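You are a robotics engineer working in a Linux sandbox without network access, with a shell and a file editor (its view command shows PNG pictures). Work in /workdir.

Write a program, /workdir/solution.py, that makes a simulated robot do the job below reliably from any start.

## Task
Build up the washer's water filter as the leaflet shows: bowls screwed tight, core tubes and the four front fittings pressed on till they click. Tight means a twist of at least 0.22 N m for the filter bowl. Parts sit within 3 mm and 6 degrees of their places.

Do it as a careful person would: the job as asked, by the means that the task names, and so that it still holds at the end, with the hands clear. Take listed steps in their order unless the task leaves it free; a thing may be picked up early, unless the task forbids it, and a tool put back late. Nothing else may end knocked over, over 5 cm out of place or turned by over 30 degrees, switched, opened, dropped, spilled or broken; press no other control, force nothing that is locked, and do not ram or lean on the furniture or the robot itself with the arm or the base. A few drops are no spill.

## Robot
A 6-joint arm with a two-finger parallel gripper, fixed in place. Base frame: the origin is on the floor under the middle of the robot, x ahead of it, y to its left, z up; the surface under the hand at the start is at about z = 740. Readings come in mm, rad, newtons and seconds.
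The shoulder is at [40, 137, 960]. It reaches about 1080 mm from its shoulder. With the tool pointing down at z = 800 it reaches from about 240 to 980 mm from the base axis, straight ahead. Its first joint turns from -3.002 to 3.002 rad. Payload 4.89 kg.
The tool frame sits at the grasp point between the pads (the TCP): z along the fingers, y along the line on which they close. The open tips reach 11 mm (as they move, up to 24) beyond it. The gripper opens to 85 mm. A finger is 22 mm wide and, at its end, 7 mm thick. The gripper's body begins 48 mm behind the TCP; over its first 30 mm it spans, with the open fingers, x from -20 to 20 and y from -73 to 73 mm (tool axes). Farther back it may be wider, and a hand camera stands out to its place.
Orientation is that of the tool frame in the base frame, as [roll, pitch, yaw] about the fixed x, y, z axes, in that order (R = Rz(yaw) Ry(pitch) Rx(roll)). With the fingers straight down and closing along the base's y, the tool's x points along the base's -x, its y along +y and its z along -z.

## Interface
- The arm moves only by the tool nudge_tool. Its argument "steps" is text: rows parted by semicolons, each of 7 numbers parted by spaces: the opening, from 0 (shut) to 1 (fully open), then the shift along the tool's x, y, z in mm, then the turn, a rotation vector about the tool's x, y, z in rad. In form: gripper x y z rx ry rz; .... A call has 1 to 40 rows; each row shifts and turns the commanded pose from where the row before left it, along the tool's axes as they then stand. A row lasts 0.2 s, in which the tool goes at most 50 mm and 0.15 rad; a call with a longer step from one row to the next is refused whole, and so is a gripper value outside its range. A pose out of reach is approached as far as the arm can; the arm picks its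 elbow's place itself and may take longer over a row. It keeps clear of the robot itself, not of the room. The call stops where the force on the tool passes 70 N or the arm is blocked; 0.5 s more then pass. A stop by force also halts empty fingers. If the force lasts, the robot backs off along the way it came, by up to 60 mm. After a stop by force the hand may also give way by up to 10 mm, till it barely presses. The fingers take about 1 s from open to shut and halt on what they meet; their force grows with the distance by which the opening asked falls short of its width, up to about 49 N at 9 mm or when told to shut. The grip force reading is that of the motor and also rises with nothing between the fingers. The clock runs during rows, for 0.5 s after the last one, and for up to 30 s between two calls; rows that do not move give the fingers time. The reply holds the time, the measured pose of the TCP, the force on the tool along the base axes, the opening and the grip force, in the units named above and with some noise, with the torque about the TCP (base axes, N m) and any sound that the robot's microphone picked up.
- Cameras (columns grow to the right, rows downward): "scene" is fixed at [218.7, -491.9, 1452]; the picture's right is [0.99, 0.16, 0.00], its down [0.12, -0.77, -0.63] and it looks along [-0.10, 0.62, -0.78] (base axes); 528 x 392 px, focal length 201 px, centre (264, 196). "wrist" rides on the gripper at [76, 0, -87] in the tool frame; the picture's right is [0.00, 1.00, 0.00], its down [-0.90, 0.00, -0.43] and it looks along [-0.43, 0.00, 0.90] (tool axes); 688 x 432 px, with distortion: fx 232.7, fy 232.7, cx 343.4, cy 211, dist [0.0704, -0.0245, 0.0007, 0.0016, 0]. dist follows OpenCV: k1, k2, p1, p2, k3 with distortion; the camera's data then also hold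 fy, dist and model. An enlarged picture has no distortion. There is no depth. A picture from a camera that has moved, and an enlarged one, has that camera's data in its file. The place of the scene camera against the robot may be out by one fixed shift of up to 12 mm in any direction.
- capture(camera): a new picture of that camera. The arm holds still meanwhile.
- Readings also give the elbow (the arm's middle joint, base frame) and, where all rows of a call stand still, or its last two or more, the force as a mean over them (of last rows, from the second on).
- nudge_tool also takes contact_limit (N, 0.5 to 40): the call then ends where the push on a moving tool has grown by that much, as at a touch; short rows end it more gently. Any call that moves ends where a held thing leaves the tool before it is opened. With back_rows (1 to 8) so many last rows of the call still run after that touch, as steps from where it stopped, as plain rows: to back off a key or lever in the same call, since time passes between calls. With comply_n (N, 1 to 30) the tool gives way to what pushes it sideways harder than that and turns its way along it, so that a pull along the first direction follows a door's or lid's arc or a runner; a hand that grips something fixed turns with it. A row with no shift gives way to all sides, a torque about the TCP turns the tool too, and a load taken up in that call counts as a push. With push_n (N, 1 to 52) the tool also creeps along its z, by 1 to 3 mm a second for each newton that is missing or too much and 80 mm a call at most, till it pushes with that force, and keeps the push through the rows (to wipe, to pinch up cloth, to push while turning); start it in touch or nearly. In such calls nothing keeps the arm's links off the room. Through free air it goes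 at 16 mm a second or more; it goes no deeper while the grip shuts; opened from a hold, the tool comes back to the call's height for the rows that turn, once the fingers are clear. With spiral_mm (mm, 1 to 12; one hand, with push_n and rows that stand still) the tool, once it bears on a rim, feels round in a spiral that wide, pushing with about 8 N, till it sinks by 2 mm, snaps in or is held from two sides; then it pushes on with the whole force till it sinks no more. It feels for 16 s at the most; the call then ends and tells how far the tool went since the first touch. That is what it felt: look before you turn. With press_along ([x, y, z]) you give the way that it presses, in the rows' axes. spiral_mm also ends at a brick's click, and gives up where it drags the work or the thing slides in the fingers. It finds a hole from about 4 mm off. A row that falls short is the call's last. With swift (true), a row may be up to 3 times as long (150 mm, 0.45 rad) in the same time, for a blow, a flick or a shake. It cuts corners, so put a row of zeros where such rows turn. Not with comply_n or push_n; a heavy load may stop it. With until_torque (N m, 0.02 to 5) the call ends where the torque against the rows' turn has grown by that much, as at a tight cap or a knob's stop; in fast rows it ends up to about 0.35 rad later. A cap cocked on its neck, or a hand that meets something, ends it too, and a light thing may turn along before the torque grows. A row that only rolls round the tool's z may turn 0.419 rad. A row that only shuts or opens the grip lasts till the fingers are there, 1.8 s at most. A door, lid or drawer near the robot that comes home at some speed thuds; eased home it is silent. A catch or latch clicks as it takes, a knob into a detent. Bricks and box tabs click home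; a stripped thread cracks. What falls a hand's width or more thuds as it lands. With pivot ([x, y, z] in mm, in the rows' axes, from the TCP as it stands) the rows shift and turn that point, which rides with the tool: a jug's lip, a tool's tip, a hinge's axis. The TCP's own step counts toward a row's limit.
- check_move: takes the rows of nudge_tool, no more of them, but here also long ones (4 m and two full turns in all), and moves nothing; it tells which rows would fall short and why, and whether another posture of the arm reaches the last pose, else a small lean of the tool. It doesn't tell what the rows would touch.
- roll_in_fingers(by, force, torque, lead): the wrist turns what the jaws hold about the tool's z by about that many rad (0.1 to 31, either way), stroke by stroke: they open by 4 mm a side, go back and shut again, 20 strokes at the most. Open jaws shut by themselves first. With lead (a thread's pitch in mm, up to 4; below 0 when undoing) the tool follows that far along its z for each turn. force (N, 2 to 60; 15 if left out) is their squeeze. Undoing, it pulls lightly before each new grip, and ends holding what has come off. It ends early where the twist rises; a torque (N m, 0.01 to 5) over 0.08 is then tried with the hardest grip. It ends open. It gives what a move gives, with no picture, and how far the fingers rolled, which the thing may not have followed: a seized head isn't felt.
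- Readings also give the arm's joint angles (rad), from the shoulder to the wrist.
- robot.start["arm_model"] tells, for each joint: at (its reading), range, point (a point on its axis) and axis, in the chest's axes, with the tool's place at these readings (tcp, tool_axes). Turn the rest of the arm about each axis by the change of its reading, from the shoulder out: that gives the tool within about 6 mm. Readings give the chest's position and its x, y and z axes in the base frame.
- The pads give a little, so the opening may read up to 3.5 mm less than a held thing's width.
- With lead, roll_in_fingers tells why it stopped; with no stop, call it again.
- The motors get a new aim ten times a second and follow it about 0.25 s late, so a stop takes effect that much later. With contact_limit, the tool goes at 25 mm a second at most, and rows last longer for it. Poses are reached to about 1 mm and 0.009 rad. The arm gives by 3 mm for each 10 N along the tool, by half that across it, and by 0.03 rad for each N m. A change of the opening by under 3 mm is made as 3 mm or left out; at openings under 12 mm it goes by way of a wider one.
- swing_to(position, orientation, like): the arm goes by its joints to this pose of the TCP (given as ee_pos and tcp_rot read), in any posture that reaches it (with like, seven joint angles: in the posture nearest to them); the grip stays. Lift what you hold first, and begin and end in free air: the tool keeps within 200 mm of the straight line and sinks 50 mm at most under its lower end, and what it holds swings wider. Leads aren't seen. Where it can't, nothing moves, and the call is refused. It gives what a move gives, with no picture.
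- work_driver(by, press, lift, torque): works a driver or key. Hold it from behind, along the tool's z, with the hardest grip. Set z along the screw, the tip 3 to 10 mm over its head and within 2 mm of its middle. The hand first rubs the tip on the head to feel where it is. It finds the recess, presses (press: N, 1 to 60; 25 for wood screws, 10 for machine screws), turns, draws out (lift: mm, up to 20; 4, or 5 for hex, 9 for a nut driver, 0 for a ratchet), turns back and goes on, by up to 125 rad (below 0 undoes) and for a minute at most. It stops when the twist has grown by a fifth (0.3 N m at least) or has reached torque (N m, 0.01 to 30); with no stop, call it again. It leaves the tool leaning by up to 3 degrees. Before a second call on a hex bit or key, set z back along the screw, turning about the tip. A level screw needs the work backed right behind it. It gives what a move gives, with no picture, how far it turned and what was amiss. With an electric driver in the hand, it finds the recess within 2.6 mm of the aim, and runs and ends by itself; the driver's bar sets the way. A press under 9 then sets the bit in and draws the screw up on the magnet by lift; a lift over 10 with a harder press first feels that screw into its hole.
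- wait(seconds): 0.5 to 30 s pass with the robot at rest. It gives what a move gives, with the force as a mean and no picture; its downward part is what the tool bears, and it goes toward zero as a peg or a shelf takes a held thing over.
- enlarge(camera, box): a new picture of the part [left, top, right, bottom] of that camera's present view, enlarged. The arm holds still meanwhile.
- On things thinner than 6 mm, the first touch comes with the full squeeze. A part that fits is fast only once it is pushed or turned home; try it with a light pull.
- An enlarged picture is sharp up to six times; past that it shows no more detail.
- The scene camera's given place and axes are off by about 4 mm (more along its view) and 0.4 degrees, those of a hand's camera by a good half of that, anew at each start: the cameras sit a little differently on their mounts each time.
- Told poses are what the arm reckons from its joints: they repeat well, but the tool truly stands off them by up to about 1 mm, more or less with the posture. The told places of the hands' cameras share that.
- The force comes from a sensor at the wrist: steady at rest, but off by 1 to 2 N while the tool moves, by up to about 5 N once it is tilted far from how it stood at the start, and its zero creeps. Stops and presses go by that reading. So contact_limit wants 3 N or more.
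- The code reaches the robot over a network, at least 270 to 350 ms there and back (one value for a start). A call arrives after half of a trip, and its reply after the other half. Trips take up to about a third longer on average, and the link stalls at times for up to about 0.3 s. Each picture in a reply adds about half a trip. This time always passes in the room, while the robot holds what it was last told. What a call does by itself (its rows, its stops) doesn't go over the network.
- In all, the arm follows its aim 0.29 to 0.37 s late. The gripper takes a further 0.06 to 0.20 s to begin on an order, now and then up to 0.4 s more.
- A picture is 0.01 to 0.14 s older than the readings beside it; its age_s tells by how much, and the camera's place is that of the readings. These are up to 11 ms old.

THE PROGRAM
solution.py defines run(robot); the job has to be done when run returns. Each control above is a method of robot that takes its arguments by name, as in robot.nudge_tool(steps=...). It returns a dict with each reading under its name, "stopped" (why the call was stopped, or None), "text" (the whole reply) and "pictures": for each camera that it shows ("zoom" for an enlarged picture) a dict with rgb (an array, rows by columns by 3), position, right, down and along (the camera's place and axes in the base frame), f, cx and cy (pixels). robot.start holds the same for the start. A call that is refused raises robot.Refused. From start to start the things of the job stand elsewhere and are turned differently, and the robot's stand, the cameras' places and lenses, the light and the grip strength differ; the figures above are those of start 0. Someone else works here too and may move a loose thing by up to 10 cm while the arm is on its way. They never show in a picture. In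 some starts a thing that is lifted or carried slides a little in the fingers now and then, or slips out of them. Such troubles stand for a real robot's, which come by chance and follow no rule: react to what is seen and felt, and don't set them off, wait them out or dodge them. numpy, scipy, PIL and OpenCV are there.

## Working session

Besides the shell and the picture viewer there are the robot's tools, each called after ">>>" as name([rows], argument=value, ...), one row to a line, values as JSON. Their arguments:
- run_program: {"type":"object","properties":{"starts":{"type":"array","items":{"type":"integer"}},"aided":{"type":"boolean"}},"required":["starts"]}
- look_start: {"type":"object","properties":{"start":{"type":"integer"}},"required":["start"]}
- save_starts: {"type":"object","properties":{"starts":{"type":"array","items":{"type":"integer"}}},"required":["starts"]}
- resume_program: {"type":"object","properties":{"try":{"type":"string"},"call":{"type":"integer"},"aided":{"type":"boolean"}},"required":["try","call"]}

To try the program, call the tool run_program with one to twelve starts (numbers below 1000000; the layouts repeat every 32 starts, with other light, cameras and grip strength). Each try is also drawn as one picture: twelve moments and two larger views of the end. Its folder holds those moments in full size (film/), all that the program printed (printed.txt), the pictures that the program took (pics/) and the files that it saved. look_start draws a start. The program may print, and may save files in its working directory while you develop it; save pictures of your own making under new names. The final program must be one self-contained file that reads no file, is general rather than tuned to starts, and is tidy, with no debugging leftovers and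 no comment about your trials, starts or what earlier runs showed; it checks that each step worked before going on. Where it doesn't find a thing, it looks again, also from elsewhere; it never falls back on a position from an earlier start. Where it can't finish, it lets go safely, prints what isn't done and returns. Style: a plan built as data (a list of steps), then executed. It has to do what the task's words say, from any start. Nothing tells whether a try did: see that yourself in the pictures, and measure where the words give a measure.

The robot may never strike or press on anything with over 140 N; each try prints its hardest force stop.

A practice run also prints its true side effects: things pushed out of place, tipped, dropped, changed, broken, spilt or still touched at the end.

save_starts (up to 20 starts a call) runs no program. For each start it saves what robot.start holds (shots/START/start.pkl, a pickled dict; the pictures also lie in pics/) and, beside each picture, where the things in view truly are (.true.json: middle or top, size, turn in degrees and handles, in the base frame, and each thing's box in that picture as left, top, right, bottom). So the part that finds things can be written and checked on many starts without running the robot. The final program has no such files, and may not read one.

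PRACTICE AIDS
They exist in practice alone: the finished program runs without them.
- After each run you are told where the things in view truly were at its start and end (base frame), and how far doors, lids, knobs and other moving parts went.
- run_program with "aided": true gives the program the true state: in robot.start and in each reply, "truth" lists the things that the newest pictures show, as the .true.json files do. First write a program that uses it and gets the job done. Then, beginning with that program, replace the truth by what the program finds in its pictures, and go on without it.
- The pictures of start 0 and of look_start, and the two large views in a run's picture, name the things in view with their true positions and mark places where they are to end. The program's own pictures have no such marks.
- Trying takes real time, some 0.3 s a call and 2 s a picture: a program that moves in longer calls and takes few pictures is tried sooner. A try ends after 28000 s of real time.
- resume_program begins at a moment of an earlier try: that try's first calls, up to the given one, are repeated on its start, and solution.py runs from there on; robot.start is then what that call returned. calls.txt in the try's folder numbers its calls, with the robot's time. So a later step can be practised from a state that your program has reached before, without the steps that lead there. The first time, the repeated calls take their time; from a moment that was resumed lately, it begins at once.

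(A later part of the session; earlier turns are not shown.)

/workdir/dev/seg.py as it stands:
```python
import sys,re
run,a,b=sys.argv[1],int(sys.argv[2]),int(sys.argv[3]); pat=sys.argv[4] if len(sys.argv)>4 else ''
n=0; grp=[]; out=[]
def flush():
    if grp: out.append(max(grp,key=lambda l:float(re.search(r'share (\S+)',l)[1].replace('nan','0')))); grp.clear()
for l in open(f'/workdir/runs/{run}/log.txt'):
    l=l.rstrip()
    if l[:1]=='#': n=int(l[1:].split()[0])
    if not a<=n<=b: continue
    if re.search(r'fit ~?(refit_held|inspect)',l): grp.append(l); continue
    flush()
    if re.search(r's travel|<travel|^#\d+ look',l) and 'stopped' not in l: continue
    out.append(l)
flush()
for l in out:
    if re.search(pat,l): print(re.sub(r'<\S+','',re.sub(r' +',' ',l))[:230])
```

```bash
cd /workdir; cat src/f_job.py src/g_plan.py
```

```text
# --------------------------------------------------------------------- the job

TIGHT = 0.35                # N m; the task asks for 0.22 at least
HARDEST_PUSH = 54.0
SURE = 0.2                  # the merit from which a stray part counts as found
BORNE_OUT = 0.4             # the least share of a part's edges that a close picture must show


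class Job:
    def __init__(self, robot, plan):
        self.arm, self.scene, self.plan = Arm(robot), Scene(), plan

    # ---- getting about

    def travel(self, place, axes, opening=None):
        """Goes to a pose in free air, over everything that stands on the way."""
        arm = self.arm
        hanging = 20 + (np.linalg.norm(arm.held.surroundings(0), axis=1).max() if arm.held else 5)
        leaning = max(axes[2, 2], arm.axes[2, 2]) > -0.8
        height = self.scene.tallest(arm.aim, place, 380 if leaning else 230) + hanging + 20
        way = way_up(arm.aim, arm.axes, height)
        if way and opening not in (None, arm.opening):
            arm.go(*way)
            way = []
        arm.go(*way, *way_up(place, axes, height)[::-1], (place, axes), opening=opening)

    def lower(self, depth, step):
        """Goes down by depth at the most; tells whether it touched something."""
        return depth > 0.2 and not self.arm.shift(-depth * UP, step=step, contact_limit=4)

    # ---- looking

    def find_head(self):
        """Finds the head, and calibrates the camera's mount and white on it."""
        for azimuth in (0.4, 0, 0.8, -0.4, 1.2):
            self.travel(SHOULDER + 650 * heading(azimuth) + 90 * UP, tool_axes(azimuth),
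                        FULL_OPENING)
            pose, score = spot_head(self.arm.look())
            if score > 0.45 and self.calibrate(pose):
                return
        raise Trouble('the filter head was not found')

    def calibrate(self, pose):
        camera, middle, views = self.arm.camera, bearing(pose), []
        for *offset, yaw in ((0, 0, 950, -2.1), (0, 0, 880, -1.05), (0, -100, 950, 0),
                             (-60, 100, 950, 0), (50, 0, 950, 0), (0, 0, 880, 1.05),
                             (0, 0, 950, 2.1)):
            self.arm.go((on_pose((*pose[:2], middle), offset), tool_axes(middle + yaw)))
            views.append(self.arm.look(head_surroundings(pose)))
        camera.correction = np.zeros(6)
        values, shares = align(views, MountModel(camera), [*pose, *camera.correction],
                               (10, 10, 0.1, 4, 4, 4, 0.008, 0.008, 0.008),
                               (10, 8, 6, 4, 3, 2, 1, 0.7, 0.7))
        if not np.median(shares) > 0.6:
            return False
        self.scene.head = values[:3]
        paint = on_pose(values, (*NECKS[0], PLATE) + np.mean(PAINT_RADII) * circle(48))
        whites = [view.sample(view.project(paint))[view.sees(paint, self.scene.cylinders())]
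                  for view in views]
        camera.gain = (WHITE / np.median(np.concatenate(whites), axis=0)).astype(np.float32)
        return True

    def track_head(self):
        """Measures the head anew from where the hand is: it lies loose on the table."""
        scene = self.scene
        view = self.arm.look(head_surroundings(scene.head))
        parts = scene.parts() + ([self.arm.in_hand()] if self.arm.held else [])
        model = HeadModel(cylinder for part in parts for cylinder in part.cylinders)
        fits = [align([view], model, scene.head, (5, 5, 0.04), windows)
                for windows in ((2, 1.5, 1, 0.7), (12, 8, 6, 4, 3, 2, 1, 0.7))]
        pose, (share,) = max(fits, key=lambda fit: np.nan_to_num(fit[1][0]))
        if not share > BORNE_OUT:
            raise Trouble('the head is not where it was')
        scene.head = pose

    def survey(self, sideways=0.0):
        """Looks over the table from three arcs and notes every part that is still to go on."""
        scene, views = self.scene, []
        middle = np.arctan2(*(scene.head[:2] - SHOULDER[:2])[::-1]) + sideways
        for distance, tilt, sweep in ((560, 0, np.linspace(0.6, -0.6, 5)),
                                      (710, 0.15, np.linspace(-0.7, 0.7, 6)),
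                                      (850, 0.35, np.linspace(0.5, -0.6, 6))):
            for azimuth in middle + sweep:
                self.travel(SHOULDER + distance * heading(azimuth) + 30 * UP,
                            tool_axes(azimuth, tilt), FULL_OPENING)
                views.append(self.arm.look())
        grid = level_grid(scene.head, 560, GRID_STEP)
        first = scene.rim is None
        scene.rim, scene.bare = table_top(views, grid)
        if first:
            scene.leaflet = spot_leaflet(views, grid)
        wanted = [step.kind for step in self.plan if step not in scene.mounted]
        before, scene.loose = scene.loose, []
        for part in find_standing(views, wanted, grid, scene):
            if first and part.foot[2] in (TRAY, RAIL) or any(
                    other.kind is part.kind and other.lean == 0
                    and np.linalg.norm(other.foot[:2] - part.foot[:2]) < 4 for other in before):
                scene.loose.append(part)
        for kind in dict.fromkeys(wanted):
            self.round_up(kind, wanted.count(kind), views, grid)

    def round_up(self, kind, count, views, grid):
        """Goes after the parts of a kind that have left their places, until it has this many."""
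        scene, doubtful = self.scene, []
        if len(scene.loose_of(kind)) == count:
            return
        for merit, hint in find_strays(views, kind, grid, scene, 6)[:count + 2]:
            if merit > 0.02 and len(scene.loose_of(kind)) < count and scene.has_room_for(hint):
                merit, part = self.examine(hint)
                if merit > SURE:
                    scene.loose.append(part)
                elif merit > SURE / 2:
                    doubtful.append((merit, part))
        if doubtful and not scene.loose_of(kind):
            scene.loose.append(best_first(doubtful)[0][1])

    def examine(self, hint):
        """Looks from four sides at where a part may be; gives a merit and how it rests there."""
        scene, views, points = self.scene, [], self.scene.obstacles()
        for amiss in (-1.7, -0.6, 0.6, 1.7):
            tool = tool_axes(bearing(hint.middle) + amiss)
            wanted, head = hint.middle + 80 * tool[:, 0], on_pose(scene.head, (0, 0, 0))
            wanted[2] = head[2] = max(scene.tallest(wanted, head), wanted[2] + 50) + 45
            for tcp in np.linspace(wanted, head, 21):
                if within_reach(tcp, tool) and clearance(points, tcp, tool, FULL_OPENING) > 14:
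                    break
            self.travel(tcp, tool, FULL_OPENING)
            views.append(self.arm.look(hint.middle + 80 * circle(8)))
        fits = find_strays(views, hint.kind, level_grid(hint.middle, 75, GRID_STEP), scene, 2)
        if not fits:
            return 0.0, None
        part = right_way_round(views, fits[0][1])
        standing = part.lean < 0.05 and abs(stood(part).foot[2] - part.foot[2]) < 3
        return fits[0][0], stood(part) if standing else part

    def refit_loose(self, part, view):
        """Updates a loose part from a close view, which must bear it out."""
        fitted, share = fit_part([view], part, self.scene.cylinders(besides=part),
                                 (4, 4, 0.1, *RIGID), CLOSE_WINDOWS)
        if not share > BORNE_OUT:
            raise Trouble(f'the {part.kind.name} is not where it was')
        part.foot = np.array([*fitted.foot[:2], part.foot[2]])

    def check_neighbours(self, view):
        for part in self.scene.loose:
            fitted, share = fit_part([view], part, self.scene.cylinders(besides=part),
                                     (2, 2, 1, *RIGID), (2, 1.5, 1))
            whole = view.sees(part.surroundings(3), self.scene.cylinders(besides=part)).mean() > 0.9
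            if whole and share < 0.33:
                raise Trouble(f'the {part.kind.name} is not where it was')

    def refit_held(self):
        """Measures how the part sits in the fingers; it may have slid down in them."""
        arm, part = self.arm, self.arm.in_hand()
        sliding = part.moved(-12 * UP, np.eye(3))
        view = arm.look(np.concatenate([part.surroundings(8), sliding.surroundings(8)]))
        fits = [fit_part([view], part.moved(slide * arm.tool[:, 2], np.eye(3)), (),
                         (part.kind.play, 2 * part.kind.play, 3, 0.003, 0.003), CLOSE_WINDOWS[1:],
                         frame=arm.tool, pivot=np.mean(part.kind.grip))
                for slide in (0, 5, 10, 15, 20)]
        part, share = max(fits, key=lambda fit: np.nan_to_num(fit[1]))
        if not share > BORNE_OUT:
            raise Trouble(f'the {part.kind.name} sits askew in the fingers')
        arm.held = part.relative_to(arm.tcp, arm.tool)

    def inspect(self, step):
        """How high the step's part stands on its place; None if it is not seen there."""
        scene = self.scene
        scene.mounted = [other for other in scene.mounted if other is not step] + [step]
        top = max(step.home + step.kind.height, step.entry) + 10
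        for offset in ((0, 0, 40), (40, 0, 70), (-40, 0, 70)):
            axes = self.axes_over(step)
            self.travel(scene.in_place(step, top).foot + offset @ turn(scene.head[2] * UP).T, axes)
            self.track_head()
            view = self.arm.look(scene.in_place(step, step.home + 6).surroundings(14))
            fits = [fit_part([view], scene.in_place(step, height), scene.cylinders(besides=step),
                             (step.kind.play, step.kind.play, 3, *RIGID), CLOSE_WINDOWS[1:])
                    for height in step.home + np.array([0, 8, 16])]
            part, share = max(fits, key=lambda fit: np.nan_to_num(fit[1]))
            if share > BORNE_OUT and (step.kind is TUBE or colour_match([view], part) > 0.1):
                return part.foot[2]
        scene.mounted.remove(step)
        return None

    def axes_over(self, step, angle=0.0):
        """Upright axes of the hand over a place, with the camera before the head if it can be."""
        part, points = self.scene.in_place(step), self.scene.obstacles(besides=step)
        points = points[(np.linalg.norm(points[:, :2] - part.foot[:2], axis=1) > 35)
                        & (points[:, 2] > NECK_TOP + 5)]
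        options = []
        for amiss in sorted(np.radians(np.arange(-180, 180, 5)), key=abs):
            tool = tool_axes(self.scene.head[2] + np.pi / 2 + angle + amiss)
            tcp = grasp_point(part, tool)
            if abs(arm_posture(tcp, tool)[0]) < ROLL_LIMIT - 0.05:
                room = clearance(points, tcp, tool, step.kind.width + GAP)
                options.append((min(room, 6) - 2 * abs(amiss), tool))
        return max(options, key=lambda option: option[0])[1]

    # ---- taking and putting down

    def fetch(self, kind):
        """Takes a part along its axis, first freeing it or standing it up if need be."""
        arm, scene = self.arm, self.scene
        for _ in range(8):
            for sideways in (0.12, -0.12):
                if not scene.loose_of(kind):
                    self.survey(sideways)
            if not scene.loose_of(kind):
                raise Trouble(f'no {kind.name} was found')
            part, ways = choose_part(kind, scene)
            self.take(part, ways)
            if part.kind is kind and arm.held.axes[2, 2] < -0.995:
                return
            merit, laid = 1.0, self.put_down(stand_up=ways is grips_on)
            if part.lean > 0:
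                merit, laid = self.examine(laid)
            if merit > SURE / 2:
                scene.loose.append(laid)
        raise Trouble(f'the {kind.name} would not stand up')

    def take(self, part, ways):
        """Grips a loose part and lifts it, in another way if the fingers meet something."""
        arm, scene = self.arm, self.scene
        for _ in range(4):
            if self.close_on(part, *self.hover(part, ways)):
                scene.loose.remove(part)
                arm.shift(25 * UP, step=8)
                return
            tips = [(0, side * (arm.opening / 2 + 4), fingertip(arm.opening)) for side in (-1, 1)]
            scene.fixtures.append(arm.tcp + tips @ arm.tool.T)
            arm.shift(headroom(part) * approach(arm.axes), step=8)
        raise Trouble(f'the fingers do not get at the {part.kind.name}')

    def hover(self, part, ways):
        """Brings the open fingers just over a loose part, looking at it on the way.

        Gives the way from the part's foot to where the TCP is to take it, and its width there."""
        arm, scene = self.arm, self.scene
        for look in (True, False):
            grip = choose_grip(part, ways, scene)
            if grip is None:
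                raise Trouble(f'no way to take the {part.kind.name}')
            offset, rise = grip.tcp - part.foot, headroom(part) * approach(grip.tool)
            over = grip.tcp + rise
            height = max(over[2] + 40, scene.tallest(over, over) + 45)
            self.travel(*way_up(over, grip.tool, height)[-1], grip.opening)
            if look:
                view = arm.look()
                self.refit_loose(part, view)
                self.check_neighbours(view)
                if part.lean > 0 or part.foot[2] != RAIL:
                    break
                scene.fixtures.append(rail_under(view, part))
        if not arm.move((part.foot + offset + rise, grip.tool), step=5, contact_limit=4):
            raise Trouble(f'something is in the way over the {part.kind.name}')
        self.refit_loose(part, arm.look(part.surroundings(14)))
        return offset, grip.width

    def close_on(self, part, offset, width):
        """Goes down round the part and shuts the fingers; tells whether they hold it."""
        arm, grasp = self.arm, part.foot + offset
        arm.move((grasp + headroom(part) * approach(arm.axes), arm.axes))
        if not arm.move((grasp, arm.axes), step=3, contact_limit=4):
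            if arm.tcp[2] > grasp[2] + 3:
                return False
            grasp[2] = arm.tcp[2] + fingertip(width) - fingertip(arm.opening)
        self.refit_loose(part, arm.look(part.surroundings(10)))
        grasp[:2] = (part.foot + offset)[:2]
        arm.shift(grasp - arm.tcp, step=3, contact_limit=6)
        return arm.clasp(part, width)

    def put_down(self, stand_up):
        """Puts the held part on the table, as upright as can be or as it hangs; gives it there."""
        arm = self.arm
        axis = arm.held.axes[:, 2] if stand_up else UP @ arm.axes
        _, tilt = resting_tilt(np.arctan2(-axis[0], -axis[2]))
        tcp, tool = choose_rest(arm.held, tilt, self.scene, near=arm.tcp)
        self.travel(tcp + 35 * UP, tool)
        if not self.lower(55, step=2):
            raise Trouble('the table was not felt')
        part = arm.in_hand()
        arm.let_go()
        arm.shift(headroom(part) * UP, step=8)
        return stood(part) if part.lean < 0.1 else part

    # ---- mounting

    def line_up(self, step, gap):
        """Measures head and held part, and holds the part's foot a gap over its entry."""
        self.refit_held()
        self.track_head()
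        self.centre(step, step.entry + gap)

    def centre(self, step, height):
        for _ in range(2):
            error = self.scene.in_place(step, height).foot - self.arm.in_hand().foot
            if np.linalg.norm(error[:2]) > 0.4 or abs(error[2]) > 1:
                if not self.arm.shift(error, step=4, contact_limit=4):
                    return

    def bring(self, step):
        """Carries the held part over its place and lowers it until it rests."""
        arm, axes = self.arm, self.axes_over(step)
        self.travel(self.scene.in_place(step, step.entry + 32).foot - axes @ arm.held.foot, axes)
        self.line_up(step, 4)
        arm.heard = ''
        if step.fastening == 'lay':
            self.line_up(step, 4)
            if not self.lower(10, step=1):
                raise Trouble('the neck was not felt')
            self.centre(step, arm.in_hand().foot[2])
            return
        for feel_round in (False, True):
            if feel_round:
                arm.shift((step.entry + 12 - min(arm.in_hand().foot[2], step.entry)) * UP, step=4)
                self.line_up(step, 3)
            if self.slide_on(step):
                return
        arm.rest(3, push_n=8, spiral_mm=3)
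        if not self.slide_on(step):
            raise Trouble(f'the {step.kind.name} does not go onto its place')

    def slide_on(self, step):
        """Lowers the part, slowly at each rim, until it rests; tells whether it got past them."""
        last_rim = NECK_TOP if step.fastening == 'screw' else step.entry
        stages = [(step.entry - 4, 1.2), (step.home + 5, 4), (step.home - 3, 1.2)]
        if step.fastening == 'screw':
            stages[1] = (last_rim + 3, 4)
        enough = last_rim - 1.5 if step.fastening == 'screw' else step.home + 5
        for height, pace in stages:
            while self.lower((before := self.arm.in_hand().foot[2]) - height, pace):
                reached = self.arm.in_hand().foot[2]
                if reached < enough or before - reached < 1:
                    return reached < enough
        return True

    def press(self, force, depth):
        """Pushes down in short steps, giving way sideways, until a click, a force or a depth."""
        arm = self.arm
        unloaded, start = arm.force, arm.tcp[2]
        while 'snap' not in arm.heard and arm.force[2] < force and start - arm.tcp[2] < depth:
            sideways = (0.12 * (arm.force - unloaded)[:2]).clip(-1, 1)
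            if not arm.shift(np.array([*sideways, -2]), step=1.2):
                break

    def screw(self):
        """Turns the bowl that is between the fingers down its thread until it is tight."""
        for _ in range(3):
            self.arm.roll(by=24, force=25, torque=TIGHT, lead=3)
            if 'torque asked' in self.arm.reading['text']:
                return True
        return False

    def fasten(self, step):
        """Fastens the held part and leaves it; tells whether the fastening was felt to take."""
        arm, fast = self.arm, True
        if step.fastening == 'click':
            self.press(HARDEST_PUSH, depth=8)
            fast = 'snap' in arm.heard
        elif step.fastening == 'slip':
            self.press(8, depth=6)
        arm.let_go()
        self.scene.mounted.append(step)
        if step.fastening == 'screw':
            fast = self.screw()
        arm.shift(headroom(self.scene.in_place(step)) * UP, step=8)
        return self.push_ring_down(step) if step.fastening == 'lay' else fast

    def press_from_above(self, step, height):
        """Presses on a part's top with the shut fingertips; tells whether it clicked."""
        arm = self.arm
        top = self.scene.in_place(step, height + step.kind.height + fingertip(0)).foot
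        self.travel(top + 15 * UP, self.axes_over(step), 0)
        arm.heard = ''
        self.lower(20, step=2)
        self.press(HARDEST_PUSH, depth=height - step.home + 4)
        arm.shift(30 * UP, step=8)
        return 'snap' in arm.heard

    def push_ring_down(self, step):
        """Strokes a ring down its neck with both fingertips; tells whether they got down."""
        arm, opening = self.arm, 2 * NECK_RADIUS + 2.5
        home = self.scene.in_place(step, step.home + 4 + fingertip(opening)).foot
        for angle in np.radians((0, 90, 45, -45)):
            self.travel(home + 35 * UP, self.axes_over(step, angle), opening)
            for _ in range(3):
                self.lower(arm.aim[2] - home[2] + 1, step=2)
                if arm.tcp[2] < home[2] + 2:
                    arm.shift(35 * UP, step=8)
                    return True
                self.press(7, depth=3)
            arm.shift(20 * UP, step=8)
        return False

    def take_hold(self, step, height):
        """Grips a part that stands on its place again."""
        arm, part, axes = self.arm, self.scene.in_place(step, height), self.axes_over(step)
        grasp = grasp_point(part, axes)
        self.travel(grasp + headroom(part) * UP, axes, step.kind.width + GAP)
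        if self.lower(headroom(part), step=3) and arm.tcp[2] > grasp[2] + 3:
            raise Trouble(f'the fingers met something beside the {step.kind.name}')
        if not arm.clasp(part, step.kind.width):
            raise Trouble(f'the fingers did not close on the {step.kind.name}')
        self.scene.mounted.remove(step)

    def advance(self, step, height):
        """Mounts a part, or has another go at one that stands at this height on its place."""
        if height is None:
            self.fetch(step.kind)
        elif step.fastening == 'lay':
            return self.push_ring_down(step)
        elif step.fastening == 'click':
            return self.press_from_above(step, height)
        else:
            self.take_hold(step, height)
        if height is None or step.fastening == 'slip':
            self.bring(step)
        return self.fasten(step)

    def carry_out(self, step):
        """Does one step and checks it; tells whether it is done."""
        height, fast, troubled = None, False, False
        for _ in range(8):
            try:
                if troubled:
                    height, troubled = self.recover(step), False
                fast = self.advance(step, height) or (fast and height is not None)
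                height = self.inspect(step)
                if height is None:
                    raise Trouble(f'the {step.kind.name} is not on its place')
                if fast and height < step.home + 3:
                    return True
                print(f'{step}: not home yet')
            except Trouble as trouble:
                print(f'{step}: {trouble}')
                troubled = True
        return False

    def recover(self, step):
        """Frees the hand and finds everything anew; gives the height of a part on its place."""
        self.stand_off()
        try:
            self.track_head()
        except Trouble:
            self.scene.head = spot_head(self.arm.look())[0]
            self.track_head()
        height = self.inspect(step)
        self.survey()
        return height

    def stand_off(self):
        """Leaves the hand empty and open, high over the head."""
        arm, head = self.arm, self.scene.head
        arm.shift(20 * UP, step=5)
        if arm.held:
            self.put_down(stand_up=arm.held.axes[2, 2] < -0.995)
        if head is not None:
            self.travel(on_pose(head, (0, 0, 1000)), tool_axes(bearing(head)), FULL_OPENING)

    def finish(self):
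        for _ in range(3):
            try:
                return self.stand_off()
            except Trouble as trouble:
                print(f'clearing the hand: {trouble}')


def head_surroundings(pose):
    return on_pose(pose, [(x, y, PLATE) for x in (-145, 145) for y in (-78, 78)])


# -------------------------------------------------------------------- the plan

TUBE_TOP = 849.0
PLAN = [
    *(Step(RING, neck, NECK_TOP, PLATE, 'lay') for neck in NECKS),
    *(Step(TUBE, neck, 782, PLATE, 'click') for neck in NECKS),
    *(Step(kind, neck, TUBE_TOP, PLATE, 'slip')
      for kind, neck in zip((SEDIMENT, CARBON, RESIN), NECKS)),
    *(Step(CAP, neck, TUBE_TOP, 840, 'slip') for neck in NECKS),
    *(Step(BOWL, neck, 854, 774, 'screw') for neck in NECKS),
    Step(GAUGE, PINS[1], PIN_TOP, NUT_TOP, 'click'),
    Step(WHEEL, PINS[2], PIN_TOP, NUT_TOP, 'click'),
    Step(INLET, PINS[0], PIN_TOP, NUT_TOP, 'click'),
    Step(OUTLET, PINS[3], PIN_TOP, NUT_TOP, 'click'),
]


def run(robot):
    job, left = Job(robot, PLAN), list(PLAN)
    try:
        job.find_head()
        job.survey()
        while left and job.carry_out(left[0]):
            left.pop(0)
    except Trouble as trouble:
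        print(trouble)
    job.finish()
    print('not done: ' + '; '.join(map(str, left)) if left else 'the filter is built up')
```

```bash
cd /workdir; cat dev/h_log.py dev/h_inject.py dev/build.sh; for s in 2 5 7 11 23 30; do echo == $s; ls -la runs/035_start$s | head -12; tail -2 runs/035_start$s/calls.txt | cut -c1-200; done
```

```text
# ---- development logging
import pickle, traceback
_L=open('log.txt','w'); _N=[0]; _T=[[]]; _V=[]
def _log(*a): _L.write(' '.join(map(str,a))+'\n'); _L.flush()
np.set_printoptions(precision=2,suppress=True,linewidth=200)
class _R:
    def __init__(s,r): s.r=r; s.start=r.start; s.Refused=r.Refused; s.t=0
    def __getattr__(s,k):
        def f(**kw):
            import sys
            who=[]; fr=sys._getframe(1)
            while fr and len(who)<3:
                if fr.f_code.co_name not in('call','nudge','move','go','shift','<genexpr>','look','<listcomp>') : who.append(fr.f_code.co_name)
                fr=fr.f_back
            r=getattr(s.r,k)(**kw); _N[0]+=1
            if r.get('truth'): _T[0]=r['truth']
            if k=='enlarge': _log(f'#{_N[0]} look',who[0]); return r
            s.t=r['t']
            ex=[l for l in r['text'].split('\n') if l.split(':')[0] not in ('t','ee_pos','tcp_rot','ft_force','wrist_torque','opening','grasp_force','joint angles','elbow','chest position','chest axes',"joints allow a turn about the tool's z of") and not l.startswith('mean')]
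            ex=' | '.join(ex).replace("the force on the tool changed by as much as was asked; the commanded pose now lies on the row's line, as far along as the tool got",'TOUCH')
            _log(f"#{_N[0]} {r['t']:.0f}s",'<'.join(who),r['ee_pos'],'F',r['ft_force'],'o',r['opening'],ex[:330])
            return r
        return f
def _true(kind,foot):
    c=[t for t in _T[0] if t['name']==kind.name]
    if not c: return ''
    t=min(c,key=lambda t:np.linalg.norm(np.array([*t['centre'][:2],t['foot_top_z'][0]])-foot))
    return f"true-est {np.array([*t['centre'][:2],t['foot_top_z'][0]])-foot} tilt {t['tilt']}"
_fit=fit_part
def fit_part(views,part,others,spread,windows,**k):
    import sys
    p,sh=_fit(views,part,others,spread,windows,**k); who=sys._getframe(1).f_code.co_name
    if who in('refit_held','inspect'): who='~'+who
    if who not in('find_standing','fit_freely') and not(who=='check_neighbours' and not sh<.4): _log('     fit',who,part.kind.name,p.foot,'moved',p.foot-part.foot,f'lean {np.degrees(p.lean):.1f} share {sh:.2f} col {colour_match(views,p):.2f}',_true(part.kind,p.foot) if sh>.4 else '')
    return p,sh
_align=align
def align(views,model,guess,spread,windows):
    v,sh=_align(views,model,guess,spread,windows)
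    if isinstance(model,HeadModel): _log('     head',v[:2],f'{np.degrees(v[2]):.2f}',v[3:],sh)
    return v,sh
_find=find_standing
def find_standing(views,wanted,*a):
    F=_find(views,wanted,*a); _log('     found',len(F),'of',len(wanted),[(p.kind.name[:8],*p.foot.round().tolist()) for p in F]); return F
_strays=find_strays
def find_strays(views,kind,*a):
    F=_strays(views,kind,*a); _log('     strays',kind.name,[(round(float(m),2),*p.middle.round().tolist(),round(np.degrees(p.lean))) for m,p in F[:4]],_truec(kind,F[0][1].middle) if F else ''); return F
def _truec(kind,c):
    L=[t for t in _T[0] if t['name']==kind.name]
    if not L: return ''
    t=min(L,key=lambda t:np.linalg.norm(t['centre']-c)); return f"true-est {t['centre']-c} tilt {t['tilt']}"
_cg=choose_grip
def choose_grip(part,ways,scene):
    import sys
    g=_cg(part,ways,scene)
    if g is None: _log('     grasp none',part.kind.name,ways.__name__); return g
    a=part.axes[:,2]@g.tool
    if sys._getframe(1).f_code.co_name=='hover': _log('     grasp',part.kind.name,ways.__name__,f'w {g.width:.0f} part lean {np.degrees(part.lean):.0f} tilt {np.degrees(np.arctan2(-a[0],-a[2])):.0f} hand lean {np.degrees(np.arccos(min(1,-g.tool[2,2]))):.0f} roll {arm_posture(g.tcp,g.tool)[0]:.1f} room {clearance(scene.obstacles(part),g.tcp,g.tool,g.opening):.1f}')
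    return g
_look=Arm.look
def look(s,points=None):
    v=_look(s,points); _V.append((_N[0],v.tcp,v.opening,s.camera.correction,s.camera.gain)); return v
Arm.look=look
_co=Job.carry_out
def carry_out(s,step):
    _log('=====',step,'call',_N[0]); ok=_co(s,step); _log('     done',ok,_true(step.kind,s.scene.in_place(step).foot))
    pickle.dump((s.scene.head,_V),open('views.pkl','wb')); return ok
Job.carry_out=carry_out
_print=print
def print(*a): _print(f'#{_N[0]}',*[x if 'Trace' in x else x[:130] for x in a]); _log('!!!',*a)
_run=run
def run(robot):
    try: _run(_R(robot))
    except Exception: print(traceback.format_exc()[-900:])
_S={}; _J=[None]
def _snap():
    j=_J[0]
    if j is None or j.scene.head is None: return
    p=lambda q:(q.kind.name,q.foot.tolist(),q.axes.tolist())
    _S[_N[0]]=dict(cam={k:np.array(v).tolist() for k,v in vars(j.arm.camera).items()},head=j.scene.head.tolist(),mounted=[PLAN.index(s) for s in j.scene.mounted],loose=[p(q) for q in j.scene.loose],held=j.arm.held and p(j.arm.held),bare=[] if j.scene.bare is None else j.scene.bare[::4].tolist(),opening=j.arm.opening,span=j.arm.span,extra={'fixtures':list(j.scene.fixtures),'leaflet':j.scene.leaflet,'rim':j.scene.rim})
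_ji=Job.__init__
def _jinit(s,*a): _ji(s,*a); _J[0]=s
Job.__init__=_jinit
_ga=_R.__getattr__
def _ga2(s,k):
    _snap(); return _ga(s,k)
_R.__getattr__=_ga2
_run2=run
def run(robot):
    _run2(robot); pickle.dump(_S,open('states.pkl','wb'))

# ---- practice only: drops chosen parts once, on the way to their places
_bring=Job.bring; _D={}
def bring(s,step):
    arm,sc=s.arm,s.scene
    if not _D:
        _D['rng']=rng=np.random.default_rng(int(sc.head[0]*1000)+SEED); _D['todo']={int(rng.choice(g)) for g in GROUPS}; _log('     drops',sorted(_D['todo']))
    i=PLAN.index(step); rng=_D['rng']
    if i in _D['todo']:
        _D['todo'].remove(i); goal=sc.in_place(step).foot
        spot=arm.tcp+rng.uniform(.15,1.0)*(goal-arm.tcp); way=unit((goal-arm.tcp)*[1,1,0])
        spot[2]=sc.tallest(arm.aim,goal)+40+arm.tcp[2]-arm.in_hand().foot[2]
        s.travel(spot-way*70,arm.axes); w=arm.held.kind.width; arm.held=None
        d=way*rng.uniform(10,30); arm.nudge([(arm.aim+k*d,arm.axes) for k in range(1,6)],w+14)
        raise Trouble('DROPPED')
    return _bring(s,step)
Job.bring=bring
#!/bin/bash
# build.sh [extra files]: sol.py = sources; solution.py = sources + extras
cd /workdir; cat src/*.py > dev/sol.py; cat src/*.py "$@" > solution.py
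== 2
total 167300
drwxr-xr-x  4 agent agent      4096 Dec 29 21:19 .
drwxr-xr-x 94 agent agent      4096 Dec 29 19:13 ..
-rw-r--r--  1 agent agent     56267 Jan  1  1970 calls.txt
drwxr-xr-x  2 agent agent      4096 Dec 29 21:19 film
-rw-r--r--  1 agent agent   1584377 Jan  1  1970 film.png
-rw-r--r--  1 agent agent    227392 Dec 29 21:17 log.txt
drwxr-xr-x  2 agent agent     69632 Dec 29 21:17 pics
-rw-r--r--  1 agent agent      1220 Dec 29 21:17 printed.txt
-rw-r--r--  1 agent agent     85616 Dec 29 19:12 solution.py
-rw-r--r--  1 agent agent 169185936 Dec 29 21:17 states.pkl
-rw-r--r--  1 agent agent     70352 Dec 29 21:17 views.pkl
2429 5557.5 s nudge_tool
2430 5561.9 s nudge_tool
== 5
total 148092
drwxr-xr-x  4 agent agent      4096 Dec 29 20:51 .
drwxr-xr-x 94 agent agent      4096 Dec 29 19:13 ..
-rw-r--r--  1 agent agent     30874 Jan  1  1970 calls.txt
drwxr-xr-x  2 agent agent      4096 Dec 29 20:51 film
-rw-r--r--  1 agent agent   1696968 Jan  1  1970 film.png
-rw-r--r--  1 agent agent    147936 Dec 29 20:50 log.txt
drwxr-xr-x  2 agent agent     36864 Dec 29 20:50 pics
-rw-r--r--  1 agent agent       471 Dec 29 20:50 printed.txt
-rw-r--r--  1 agent agent     85616 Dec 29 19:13 solution.py
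-rw-r--r--  1 agent agent 149575560 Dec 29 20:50 states.pkl
-rw-r--r--  1 agent agent     34788 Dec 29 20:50 views.pkl
1354 3224.7 s nudge_tool
1355 3226.4 s nudge_tool
== 7
total 372
drwxr-xr-x  4 agent agent   4096 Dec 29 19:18 .
drwxr-xr-x 94 agent agent   4096 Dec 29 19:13 ..
drwxr-xr-x  2 agent agent  69632 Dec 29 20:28 .link
-rw-r--r--  1 agent agent 128081 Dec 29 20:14 log.txt
drwxr-xr-x  2 agent agent  36864 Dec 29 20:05 pics
-rw-r--r--  1 agent agent    337 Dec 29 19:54 printed.txt
-rw-r--r--  1 agent agent  85616 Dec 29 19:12 solution.py
-rw-r--r--  1 agent agent  30278 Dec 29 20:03 views.pkl
== 11
total 143600
drwxr-xr-x  4 agent agent      4096 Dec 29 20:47 .
drwxr-xr-x 94 agent agent      4096 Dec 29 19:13 ..
-rw-r--r--  1 agent agent     31027 Jan  1  1970 calls.txt
drwxr-xr-x  2 agent agent      4096 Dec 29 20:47 film
-rw-r--r--  1 agent agent   1708844 Jan  1  1970 film.png
-rw-r--r--  1 agent agent    148493 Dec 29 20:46 log.txt
drwxr-xr-x  2 agent agent     36864 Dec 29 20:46 pics
-rw-r--r--  1 agent agent       550 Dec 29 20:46 printed.txt
-rw-r--r--  1 agent agent     85616 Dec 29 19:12 solution.py
-rw-r--r--  1 agent agent 144964746 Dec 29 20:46 states.pkl
-rw-r--r--  1 agent agent     34358 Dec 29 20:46 views.pkl
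1361 3136.7 s nudge_tool
1362 3139.3 s nudge_tool
== 23
total 62012
drwxr-xr-x  4 agent agent     4096 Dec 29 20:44 .
drwxr-xr-x 94 agent agent     4096 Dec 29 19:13 ..
-rw-r--r--  1 agent agent    28918 Jan  1  1970 calls.txt
drwxr-xr-x  2 agent agent     4096 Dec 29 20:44 film
-rw-r--r--  1 agent agent  1590371 Jan  1  1970 film.png
-rw-r--r--  1 agent agent   139796 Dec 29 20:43 log.txt
drwxr-xr-x  2 agent agent    32768 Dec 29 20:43 pics
-rw-r--r--  1 agent agent      398 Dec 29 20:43 printed.txt
-rw-r--r--  1 agent agent    85616 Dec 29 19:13 solution.py
-rw-r--r--  1 agent agent 61551668 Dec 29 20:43 states.pkl
-rw-r--r--  1 agent agent    31808 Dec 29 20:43 views.pkl
1272 3057.6 s nudge_tool
1273 3060.7 s nudge_tool
== 30
total 1892
drwxr-xr-x  4 agent agent    4096 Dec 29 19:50 .
drwxr-xr-x 94 agent agent    4096 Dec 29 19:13 ..
-rw-r--r--  1 agent agent   16342 Jan  1  1970 calls.txt
drwxr-xr-x  2 agent agent    4096 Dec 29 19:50 film
-rw-r--r--  1 agent agent 1691576 Jan  1  1970 film.png
-rw-r--r--  1 agent agent   81649 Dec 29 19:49 log.txt
drwxr-xr-x  2 agent agent   20480 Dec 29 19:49 pics
-rw-r--r--  1 agent agent     204 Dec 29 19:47 printed.txt
-rw-r--r--  1 agent agent   85616 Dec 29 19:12 solution.py
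-rw-r--r--  1 agent agent   18151 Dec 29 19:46 views.pkl
738 1683.2 s nudge_tool
739 1683.6 s enlargetail: cannot open 'runs/035_start7/calls.txt' for reading: No such file or directory
```

```bash
cd /workdir; cat runs/035_start2/printed.txt; cat runs/035_start5/printed.txt; cat runs/035_start11/printed.txt; grep -n "pinches_on" runs/035_*/log.txt | head
```

```text
#96 seal ring at +0 mm along the head: DROPPED
#167 seal ring at +0 mm along the head: the seal ring is not where it was
#321 core tube at +0 mm along the head: DROPPED
#525 resin cartridge at +85 mm along the head: DROPPED
#669 cartridge cap at +0 mm along the head: DROPPED
#915 cartridge cap at +0 mm along the head: the cartridge cap would not stand up
#1094 filter bowl at -85 mm along the head: DROPPED
#1202 filter bowl at +0 mm along the head: the filter bowl is not where it was
#1391 shut-off wheel at +34 mm along the head: DROPPED
#1586 outlet hose tail at +100 mm along the head: DROPPED
#1702 outlet hose tail at +100 mm along the head: no outlet hose tail was found
#1823 outlet hose tail at +100 mm along the head: no outlet hose tail was found
#1945 outlet hose tail at +100 mm along the head: no outlet hose tail was found
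#2067 outlet hose tail at +100 mm along the head: no outlet hose tail was found
#2187 outlet hose tail at +100 mm along the head: no outlet hose tail was found
#2306 outlet hose tail at +100 mm along the head: no outlet hose tail was found
#2428 outlet hose tail at +100 mm along the head: no outlet hose tail was found
#2430 not done: outlet hose tail at +100 mm along the head
#84 seal ring at -85 mm along the head: DROPPED
#176 seal ring at -85 mm along the head: the seal ring is not where it was
#405 core tube at +85 mm along the head: DROPPED
#559 resin cartridge at +85 mm along the head: DROPPED
#676 cartridge cap at -85 mm along the head: DROPPED
#876 filter bowl at +0 mm along the head: DROPPED
#1036 pressure gauge at -34 mm along the head: DROPPED
#1218 inlet hose tail at -100 mm along the head: DROPPED
#1355 the filter is built up
#63 seal ring at -85 mm along the head: DROPPED
#219 core tube at -85 mm along the head: DROPPED
#426 carbon cartridge at +0 mm along the head: DROPPED
#627 cartridge cap at +85 mm along the head: DROPPED
#821 filter bowl at +85 mm along the head: DROPPED
#972 shut-off wheel at +34 mm along the head: DROPPED
#1037 shut-off wheel at +34 mm along the head: the shut-off wheel slipped from the fingers
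#1184 inlet hose tail at -100 mm along the head: DROPPED
#1342 outlet hose tail at +100 mm along the head: not home yet
#1362 the filter is built up
runs/035_start23/log.txt:1754:     grasp outlet hose tail pinches_on w 44 part lean 100 tilt 146 hand lean 34 roll 0.8 room 12.2
```

```bash
cd /workdir; sed -i 's/bare=\[\] if j.scene.bare is None else j.scene.bare\[::4\].tolist()/bare=[] if j.scene.bare is None else j.scene.bare/' dev/h_log.py; grep -c "j.scene.bare,opening" dev/h_log.py; python dev/seg.py 035_start2 669 1010 'grasp |strays|!!!|put_down' | cut -c1-200 | head -90
```

```text
1
!!! cartridge cap at +0 mm along the head: DROPPED
 strays cartridge cap [(0.59, 627.0, 219.0, 778.0, 172), (0.55, 627.0, 219.0, 778.0, 172), (0.09, 477.0, 540.0, 774.0, 91), (0.0, 860.0, -124.0, 749.0, 21)] true-est [0.45 0.08 0.82] tilt 172
 strays cartridge cap [(0.7, 626.0, 219.0, 778.0, 172), (0.7, 626.0, 219.0, 778.0, 172)] true-est [0.52 0.02 0.9 ] tilt 172
 grasp cartridge cap grips_on w 33 part lean 172 tilt -146 hand lean 28 roll -0.6 room 4.8
#738 1572s lower [686.3, 379.1, 769.6] F [0.1, 0.8, 0.8] o 31.9 stopped in row 21: TOUCH
#739 1573s grip [686.3, 379.1, 769.6] F [0.0, 1.0, 0.3] o 40.7
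#740 1575s put_down [686.1, 379.0, 811.9] F [0.3, 0.6, 0.1] o 40.7
 strays cartridge cap [(0.52, 693.0, 359.0, 756.0, 89), (0.17, 693.0, 359.0, 756.0, 16), (0.16, 693.0, 359.0, 756.0, 15), (0.0, 660.0, 442.0, 748.0, 7)] true-est [0.19 0.53 0.85] tilt 90
 grasp cartridge cap grips_on w 33 part lean 89 tilt 86 hand lean 3 roll 1.5 room 15.0
#761 1636s lower [702.4, 361.0, 774.1] F [0.3, -0.1, 0.4] o 32.3 stopped in row 20: TOUCH
#762 1638s grip [702.4, 361.0, 774.1] F [0.1, -0.7, -0.2] o 41.0
#763 1640s put_down [702.3, 360.9, 816.4] F [0.1, -0.5, -1.2] o 41.0
 strays cartridge cap [(0.42, 694.0, 358.0, 756.0, 90), (0.08, 694.0, 359.0, 756.0, 172), (0.05, 699.0, 358.0, 750.0, 11), (0.0, 662.0, 439.0, 752.0, 4)] true-est [-0.07 -0.39 0.65] tilt 90
 grasp cartridge cap grips_on w 33 part lean 90 tilt 86 hand lean 4 roll 0.0 room 15.0
#784 1693s lower [707.3, 362.5, 774.8] F [0.6, 0.7, -0.3] o 32.3 stopped in row 20: TOUCH
#785 1695s grip [707.3, 362.5, 774.8] F [0.2, 0.1, -0.8] o 41.0
#786 1697s put_down [706.8, 362.2, 817.9] F [0.2, -0.5, -0.8] o 41.0
 strays cartridge cap [(0.51, 699.0, 360.0, 757.0, 90), (0.08, 698.0, 359.0, 757.0, 10), (0.06, 703.0, 360.0, 746.0, 6), (0.0, 663.0, 441.0, 751.0, 3)] true-est [-0.42 0. 0.22] tilt 90
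 grasp cartridge cap grips_on w 33 part lean 90 tilt 86 hand lean 4 roll 0.0 room 15.0
#808 1752s lower [713.4, 365.0, 774.4] F [0.4, -0.1, -0.6] o 32.3 stopped in row 20: TOUCH
#809 1753s grip [713.3, 365.0, 774.5] F [0.2, -0.1, -0.6] o 41.0
#810 1756s put_down [713.2, 364.8, 817.5] F [-0.2, -0.6, -1.0] o 41.0
 strays cartridge cap [(0.49, 706.0, 363.0, 757.0, 90), (0.08, 705.0, 362.0, 756.0, 8), (0.06, 710.0, 366.0, 745.0, 9), (0.0, 664.0, 443.0, 753.0, 2)] true-est [0.02 0.02 0.49] tilt 90
 grasp cartridge cap grips_on w 33 part lean 90 tilt 95 hand lean 4 roll 0.0 room 15.0
#832 1810s lower [716.1, 369.1, 774.6] F [-0.3, 0.1, -0.6] o 32.3 stopped in row 21: TOUCH
#833 1811s let_go [716.8, 369.8, 774.7] F [-0.6, -0.2, -0.7] o 32.3
#834 1813s grip [716.9, 369.8, 774.8] F [-0.4, -0.6, -0.5] o 41.0
#835 1815s put_down [716.6, 369.4, 817.5] F [-0.3, -0.5, -1.3] o 41.0
 strays cartridge cap [(0.47, 713.0, 368.0, 756.0, 90), (0.08, 711.0, 367.0, 756.0, 9), (0.07, 717.0, 367.0, 746.0, 11), (0.0, 670.0, 449.0, 751.0, 4)] true-est [ 0.14 -0.62 0.64] tilt 90
 grasp cartridge cap grips_on w 33 part lean 90 tilt 86 hand lean 4 roll -0.0 room 15.0
#856 1868s lower [727.9, 373.8, 774.4] F [0.2, -0.3, -0.2] o 32.3 stopped in row 20: TOUCH
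#857 1869s grip [727.9, 373.8, 774.4] F [-0.3, -0.6, -1.0] o 41.0
#858 1871s put_down [727.9, 373.8, 817.7] F [-0.1, -0.4, -1.0] o 41.0
 strays cartridge cap [(0.47, 720.0, 371.0, 756.0, 90), (0.09, 721.0, 371.0, 746.0, 3), (0.06, 722.0, 372.0, 747.0, 6), (0.0, 640.0, 414.0, 750.0, 0)] true-est [ 0.13 -0.24 0.63] tilt 90
 grasp cartridge cap grips_on w 33 part lean 90 tilt 86 hand lean 4 roll 0.0 room 15.0
#879 1925s lower [729.5, 372.2, 774.3] F [0.4, -0.4, -1.0] o 32.3 stopped in row 21: TOUCH
#880 1926s let_go [728.6, 371.7, 774.5] F [0.3, 0.0, -1.1] o 32.3
#881 1927s grip [727.9, 371.1, 774.7] F [-0.2, -0.4, -1.0] o 41.0
#882 1930s put_down [728.1, 371.4, 817.0] F [-0.4, 0.1, -1.1] o 41.0
 strays cartridge cap [(0.46, 720.0, 369.0, 757.0, 90), (0.08, 719.0, 368.0, 756.0, 11), (0.06, 724.0, 369.0, 747.0, 7), (0.0, 641.0, 414.0, 751.0, 1)] true-est [-0.32 -0.06 0.42] tilt 90
 grasp cartridge cap grips_on w 33 part lean 90 tilt 95 hand lean 4 roll -0.0 room 15.0
#904 1986s lower [727.4, 371.9, 774.6] F [-0.3, -0.2, -0.6] o 32.3 stopped in row 20: TOUCH
#905 1987s grip [727.4, 371.8, 774.6] F [-0.6, -0.5, -0.8] o 41.0
#906 1990s put_down [727.1, 371.8, 816.8] F [-0.1, -0.2, -1.3] o 41.0
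 strays cartridge cap [(0.48, 723.0, 371.0, 756.0, 90), (0.09, 724.0, 370.0, 757.0, 2), (0.06, 727.0, 371.0, 747.0, 6), (0.0, 643.0, 416.0, 751.0, 0)] true-est [-0.37 -0.54 0.74] tilt 90
!!! cartridge cap at +0 mm along the head: the cartridge cap would not stand up
 strays cartridge cap [(0.64, 724.0, 371.0, 756.0, 89), (0.17, 723.0, 371.0, 755.0, 16), (0.12, 723.0, 372.0, 747.0, 8), (0.09, 475.0, 539.0, 774.0, 92)] true-est [-0.91 -1.03 0.79] tilt 90
 strays cartridge cap [(0.5, 723.0, 371.0, 756.0, 90), (0.09, 724.0, 370.0, 757.0, 3), (0.06, 726.0, 370.0, 747.0, 6), (0.0, 644.0, 416.0, 751.0, 2)] true-est [-0.48 -0.57 0.68] tilt 90
 grasp cartridge cap grips_on w 33 part lean 90 tilt 86 hand lean 4 roll 0.0 room 15.0
#981 2168s lower [680.8, 24.2, 774.3] F [0.2, -0.6, -0.2] o 32.3 stopped in row 20: TOUCH
#982 2169s let_go [679.4, 23.3, 774.3] F [0.1, -0.7, -0.7] o 32.3
#983 2171s grip [679.4, 23.2, 774.3] F [-0.1, -0.9, -0.8] o 41.0
#984 2173s put_down [679.2, 23.4, 817.7] F [-0.4, -0.6, -1.5] o 41.0
 strays cartridge cap [(0.47, 672.0, 25.0, 757.0, 91), (0.09, 671.0, 25.0, 757.0, 2), (0.08, 673.0, 25.0, 747.0, 2), (0.0, 759.0, 14.0, 747.0, 17)] true-est [0.37 0.21 0.4 ] tilt 90
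 grasp cartridge cap grips_on w 33 part lean 91 tilt 43 hand lean 48 roll -0.0 room 15.0
#1006 2233s lower [664.4, 14.3, 765.8] F [-1.8, -2.0, -0.9] o 32.3 stopped in row 21: TOUCH
#1007 2234s grip [664.4, 14.4, 765.9] F [-1.6, -2.2, -1.4] o 41.0
#1008 2236s put_down [664.6, 14.4, 787.5] F [-1.4, -2.2, -1.5] o 41.0
```

```bash
cd /workdir; python dev/seg.py 035_start7 589 930 'grasp |strays|!!!' | cut -c1-200 | head -60
```

```text
!!! cartridge cap at +0 mm along the head: DROPPED
 strays cartridge cap [(0.72, 611.0, 461.0, 746.0, 179), (0.72, 611.0, 461.0, 746.0, 179), (0.72, 611.0, 461.0, 746.0, 179), (0.06, 466.0, 672.0, 774.0, 74)] true-est [-0.92 0.18 1.14] tilt 180
 strays cartridge cap [(0.72, 611.0, 461.0, 746.0, 180), (0.71, 611.0, 461.0, 746.0, 180), (0.71, 611.0, 461.0, 746.0, 180), (0.0, 525.0, 451.0, 750.0, 17)] true-est [-0.86 0.1 1.15] tilt 180
 grasp cartridge cap grips_on w 33 part lean 180 tilt -146 hand lean 34 roll -0.0 room 14.4
 strays cartridge cap [(0.51, 685.0, 489.0, 756.0, 92), (0.15, 686.0, 488.0, 755.0, 13), (0.14, 686.0, 488.0, 755.0, 12), (0.0, 607.0, 517.0, 752.0, 2)] true-est [-0.06 -0.49 0.75] tilt 90
 grasp cartridge cap grips_on w 33 part lean 88 tilt 86 hand lean 3 roll 1.6 room 15.0
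 strays cartridge cap [(0.49, 687.0, 483.0, 756.0, 90), (0.09, 685.0, 481.0, 755.0, 9), (0.08, 687.0, 483.0, 756.0, 4), (0.0, 609.0, 519.0, 752.0, 3)] true-est [-0.34 0.38 0.84] tilt 90
 grasp cartridge cap grips_on w 33 part lean 90 tilt 86 hand lean 4 roll 0.0 room 15.0
 strays cartridge cap [(0.46, 694.0, 482.0, 756.0, 90), (0.09, 692.0, 481.0, 755.0, 10), (0.08, 694.0, 482.0, 756.0, 3), (0.0, 615.0, 526.0, 749.0, 2)] true-est [-0.92 -0.06 0.81] tilt 90
 grasp cartridge cap grips_on w 33 part lean 90 tilt 95 hand lean 4 roll 0.0 room 15.0
 strays cartridge cap [(0.48, 697.0, 485.0, 756.0, 90), (0.09, 695.0, 484.0, 756.0, 14), (0.09, 698.0, 486.0, 746.0, 6), (0.0, 653.0, 565.0, 748.0, 3)] true-est [-0.9 0.05 -0.37] tilt 90
 grasp cartridge cap grips_on w 33 part lean 90 tilt 95 hand lean 4 roll 0.0 room 15.0
 strays cartridge cap [(0.48, 696.0, 485.0, 756.0, 90), (0.1, 694.0, 483.0, 756.0, 10), (0.09, 696.0, 485.0, 757.0, 2), (0.0, 616.0, 528.0, 749.0, 2)] true-est [-0.94 0.19 0.72] tilt 90
 grasp cartridge cap grips_on w 33 part lean 90 tilt 86 hand lean 4 roll -0.0 room 15.0
 strays cartridge cap [(0.51, 695.0, 483.0, 756.0, 90), (0.09, 693.0, 482.0, 756.0, 11), (0.09, 696.0, 484.0, 746.0, 3), (0.0, 652.0, 565.0, 748.0, 2)] true-est [-0.4 -0.35 0.66] tilt 90
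 grasp cartridge cap grips_on w 33 part lean 90 tilt 86 hand lean 4 roll -0.0 room 15.0
 strays cartridge cap [(0.43, 696.0, 481.0, 756.0, 90), (0.1, 694.0, 480.0, 756.0, 12), (0.08, 698.0, 481.0, 745.0, 1), (0.0, 616.0, 527.0, 749.0, 2)] true-est [-0.03 0.37 0.9 ] tilt 90
 grasp cartridge cap grips_on w 33 part lean 90 tilt 86 hand lean 4 roll -0.0 room 15.0
 strays cartridge cap [(0.49, 696.0, 484.0, 756.0, 90), (0.1, 694.0, 483.0, 756.0, 10), (0.09, 698.0, 485.0, 745.0, 2), (0.0, 616.0, 528.0, 748.0, 1)] true-est [-0.28 -0.13 0.88] tilt 90
!!! cartridge cap at +0 mm along the head: the cartridge cap would not stand up
 strays cartridge cap [(0.56, 697.0, 484.0, 755.0, 90), (0.11, 695.0, 484.0, 754.0, 5), (0.06, 467.0, 674.0, 775.0, 105), (0.01, 598.0, 322.0, 812.0, 65)] true-est [-0.62 -0.36 1.53] tilt 90
 strays cartridge cap [(0.52, 696.0, 484.0, 757.0, 90), (0.09, 694.0, 483.0, 756.0, 12), (0.08, 696.0, 484.0, 756.0, 3), (0.0, 652.0, 565.0, 748.0, 1)] true-est [-0.09 -0.2 0.37] tilt 90
 grasp cartridge cap grips_on w 33 part lean 90 tilt 86 hand lean 4 roll -0.0 room 15.0
 strays cartridge cap [(0.41, 469.0, 340.0, 756.0, 89), (0.08, 470.0, 341.0, 746.0, 8), (0.07, 471.0, 342.0, 745.0, 4), (0.0, 547.0, 271.0, 753.0, 7)] true-est [-0.76 0.13 0.83] tilt 90
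 grasp cartridge cap grips_on w 33 part lean 89 tilt 43 hand lean 49 roll 0.3 room 12.5
```

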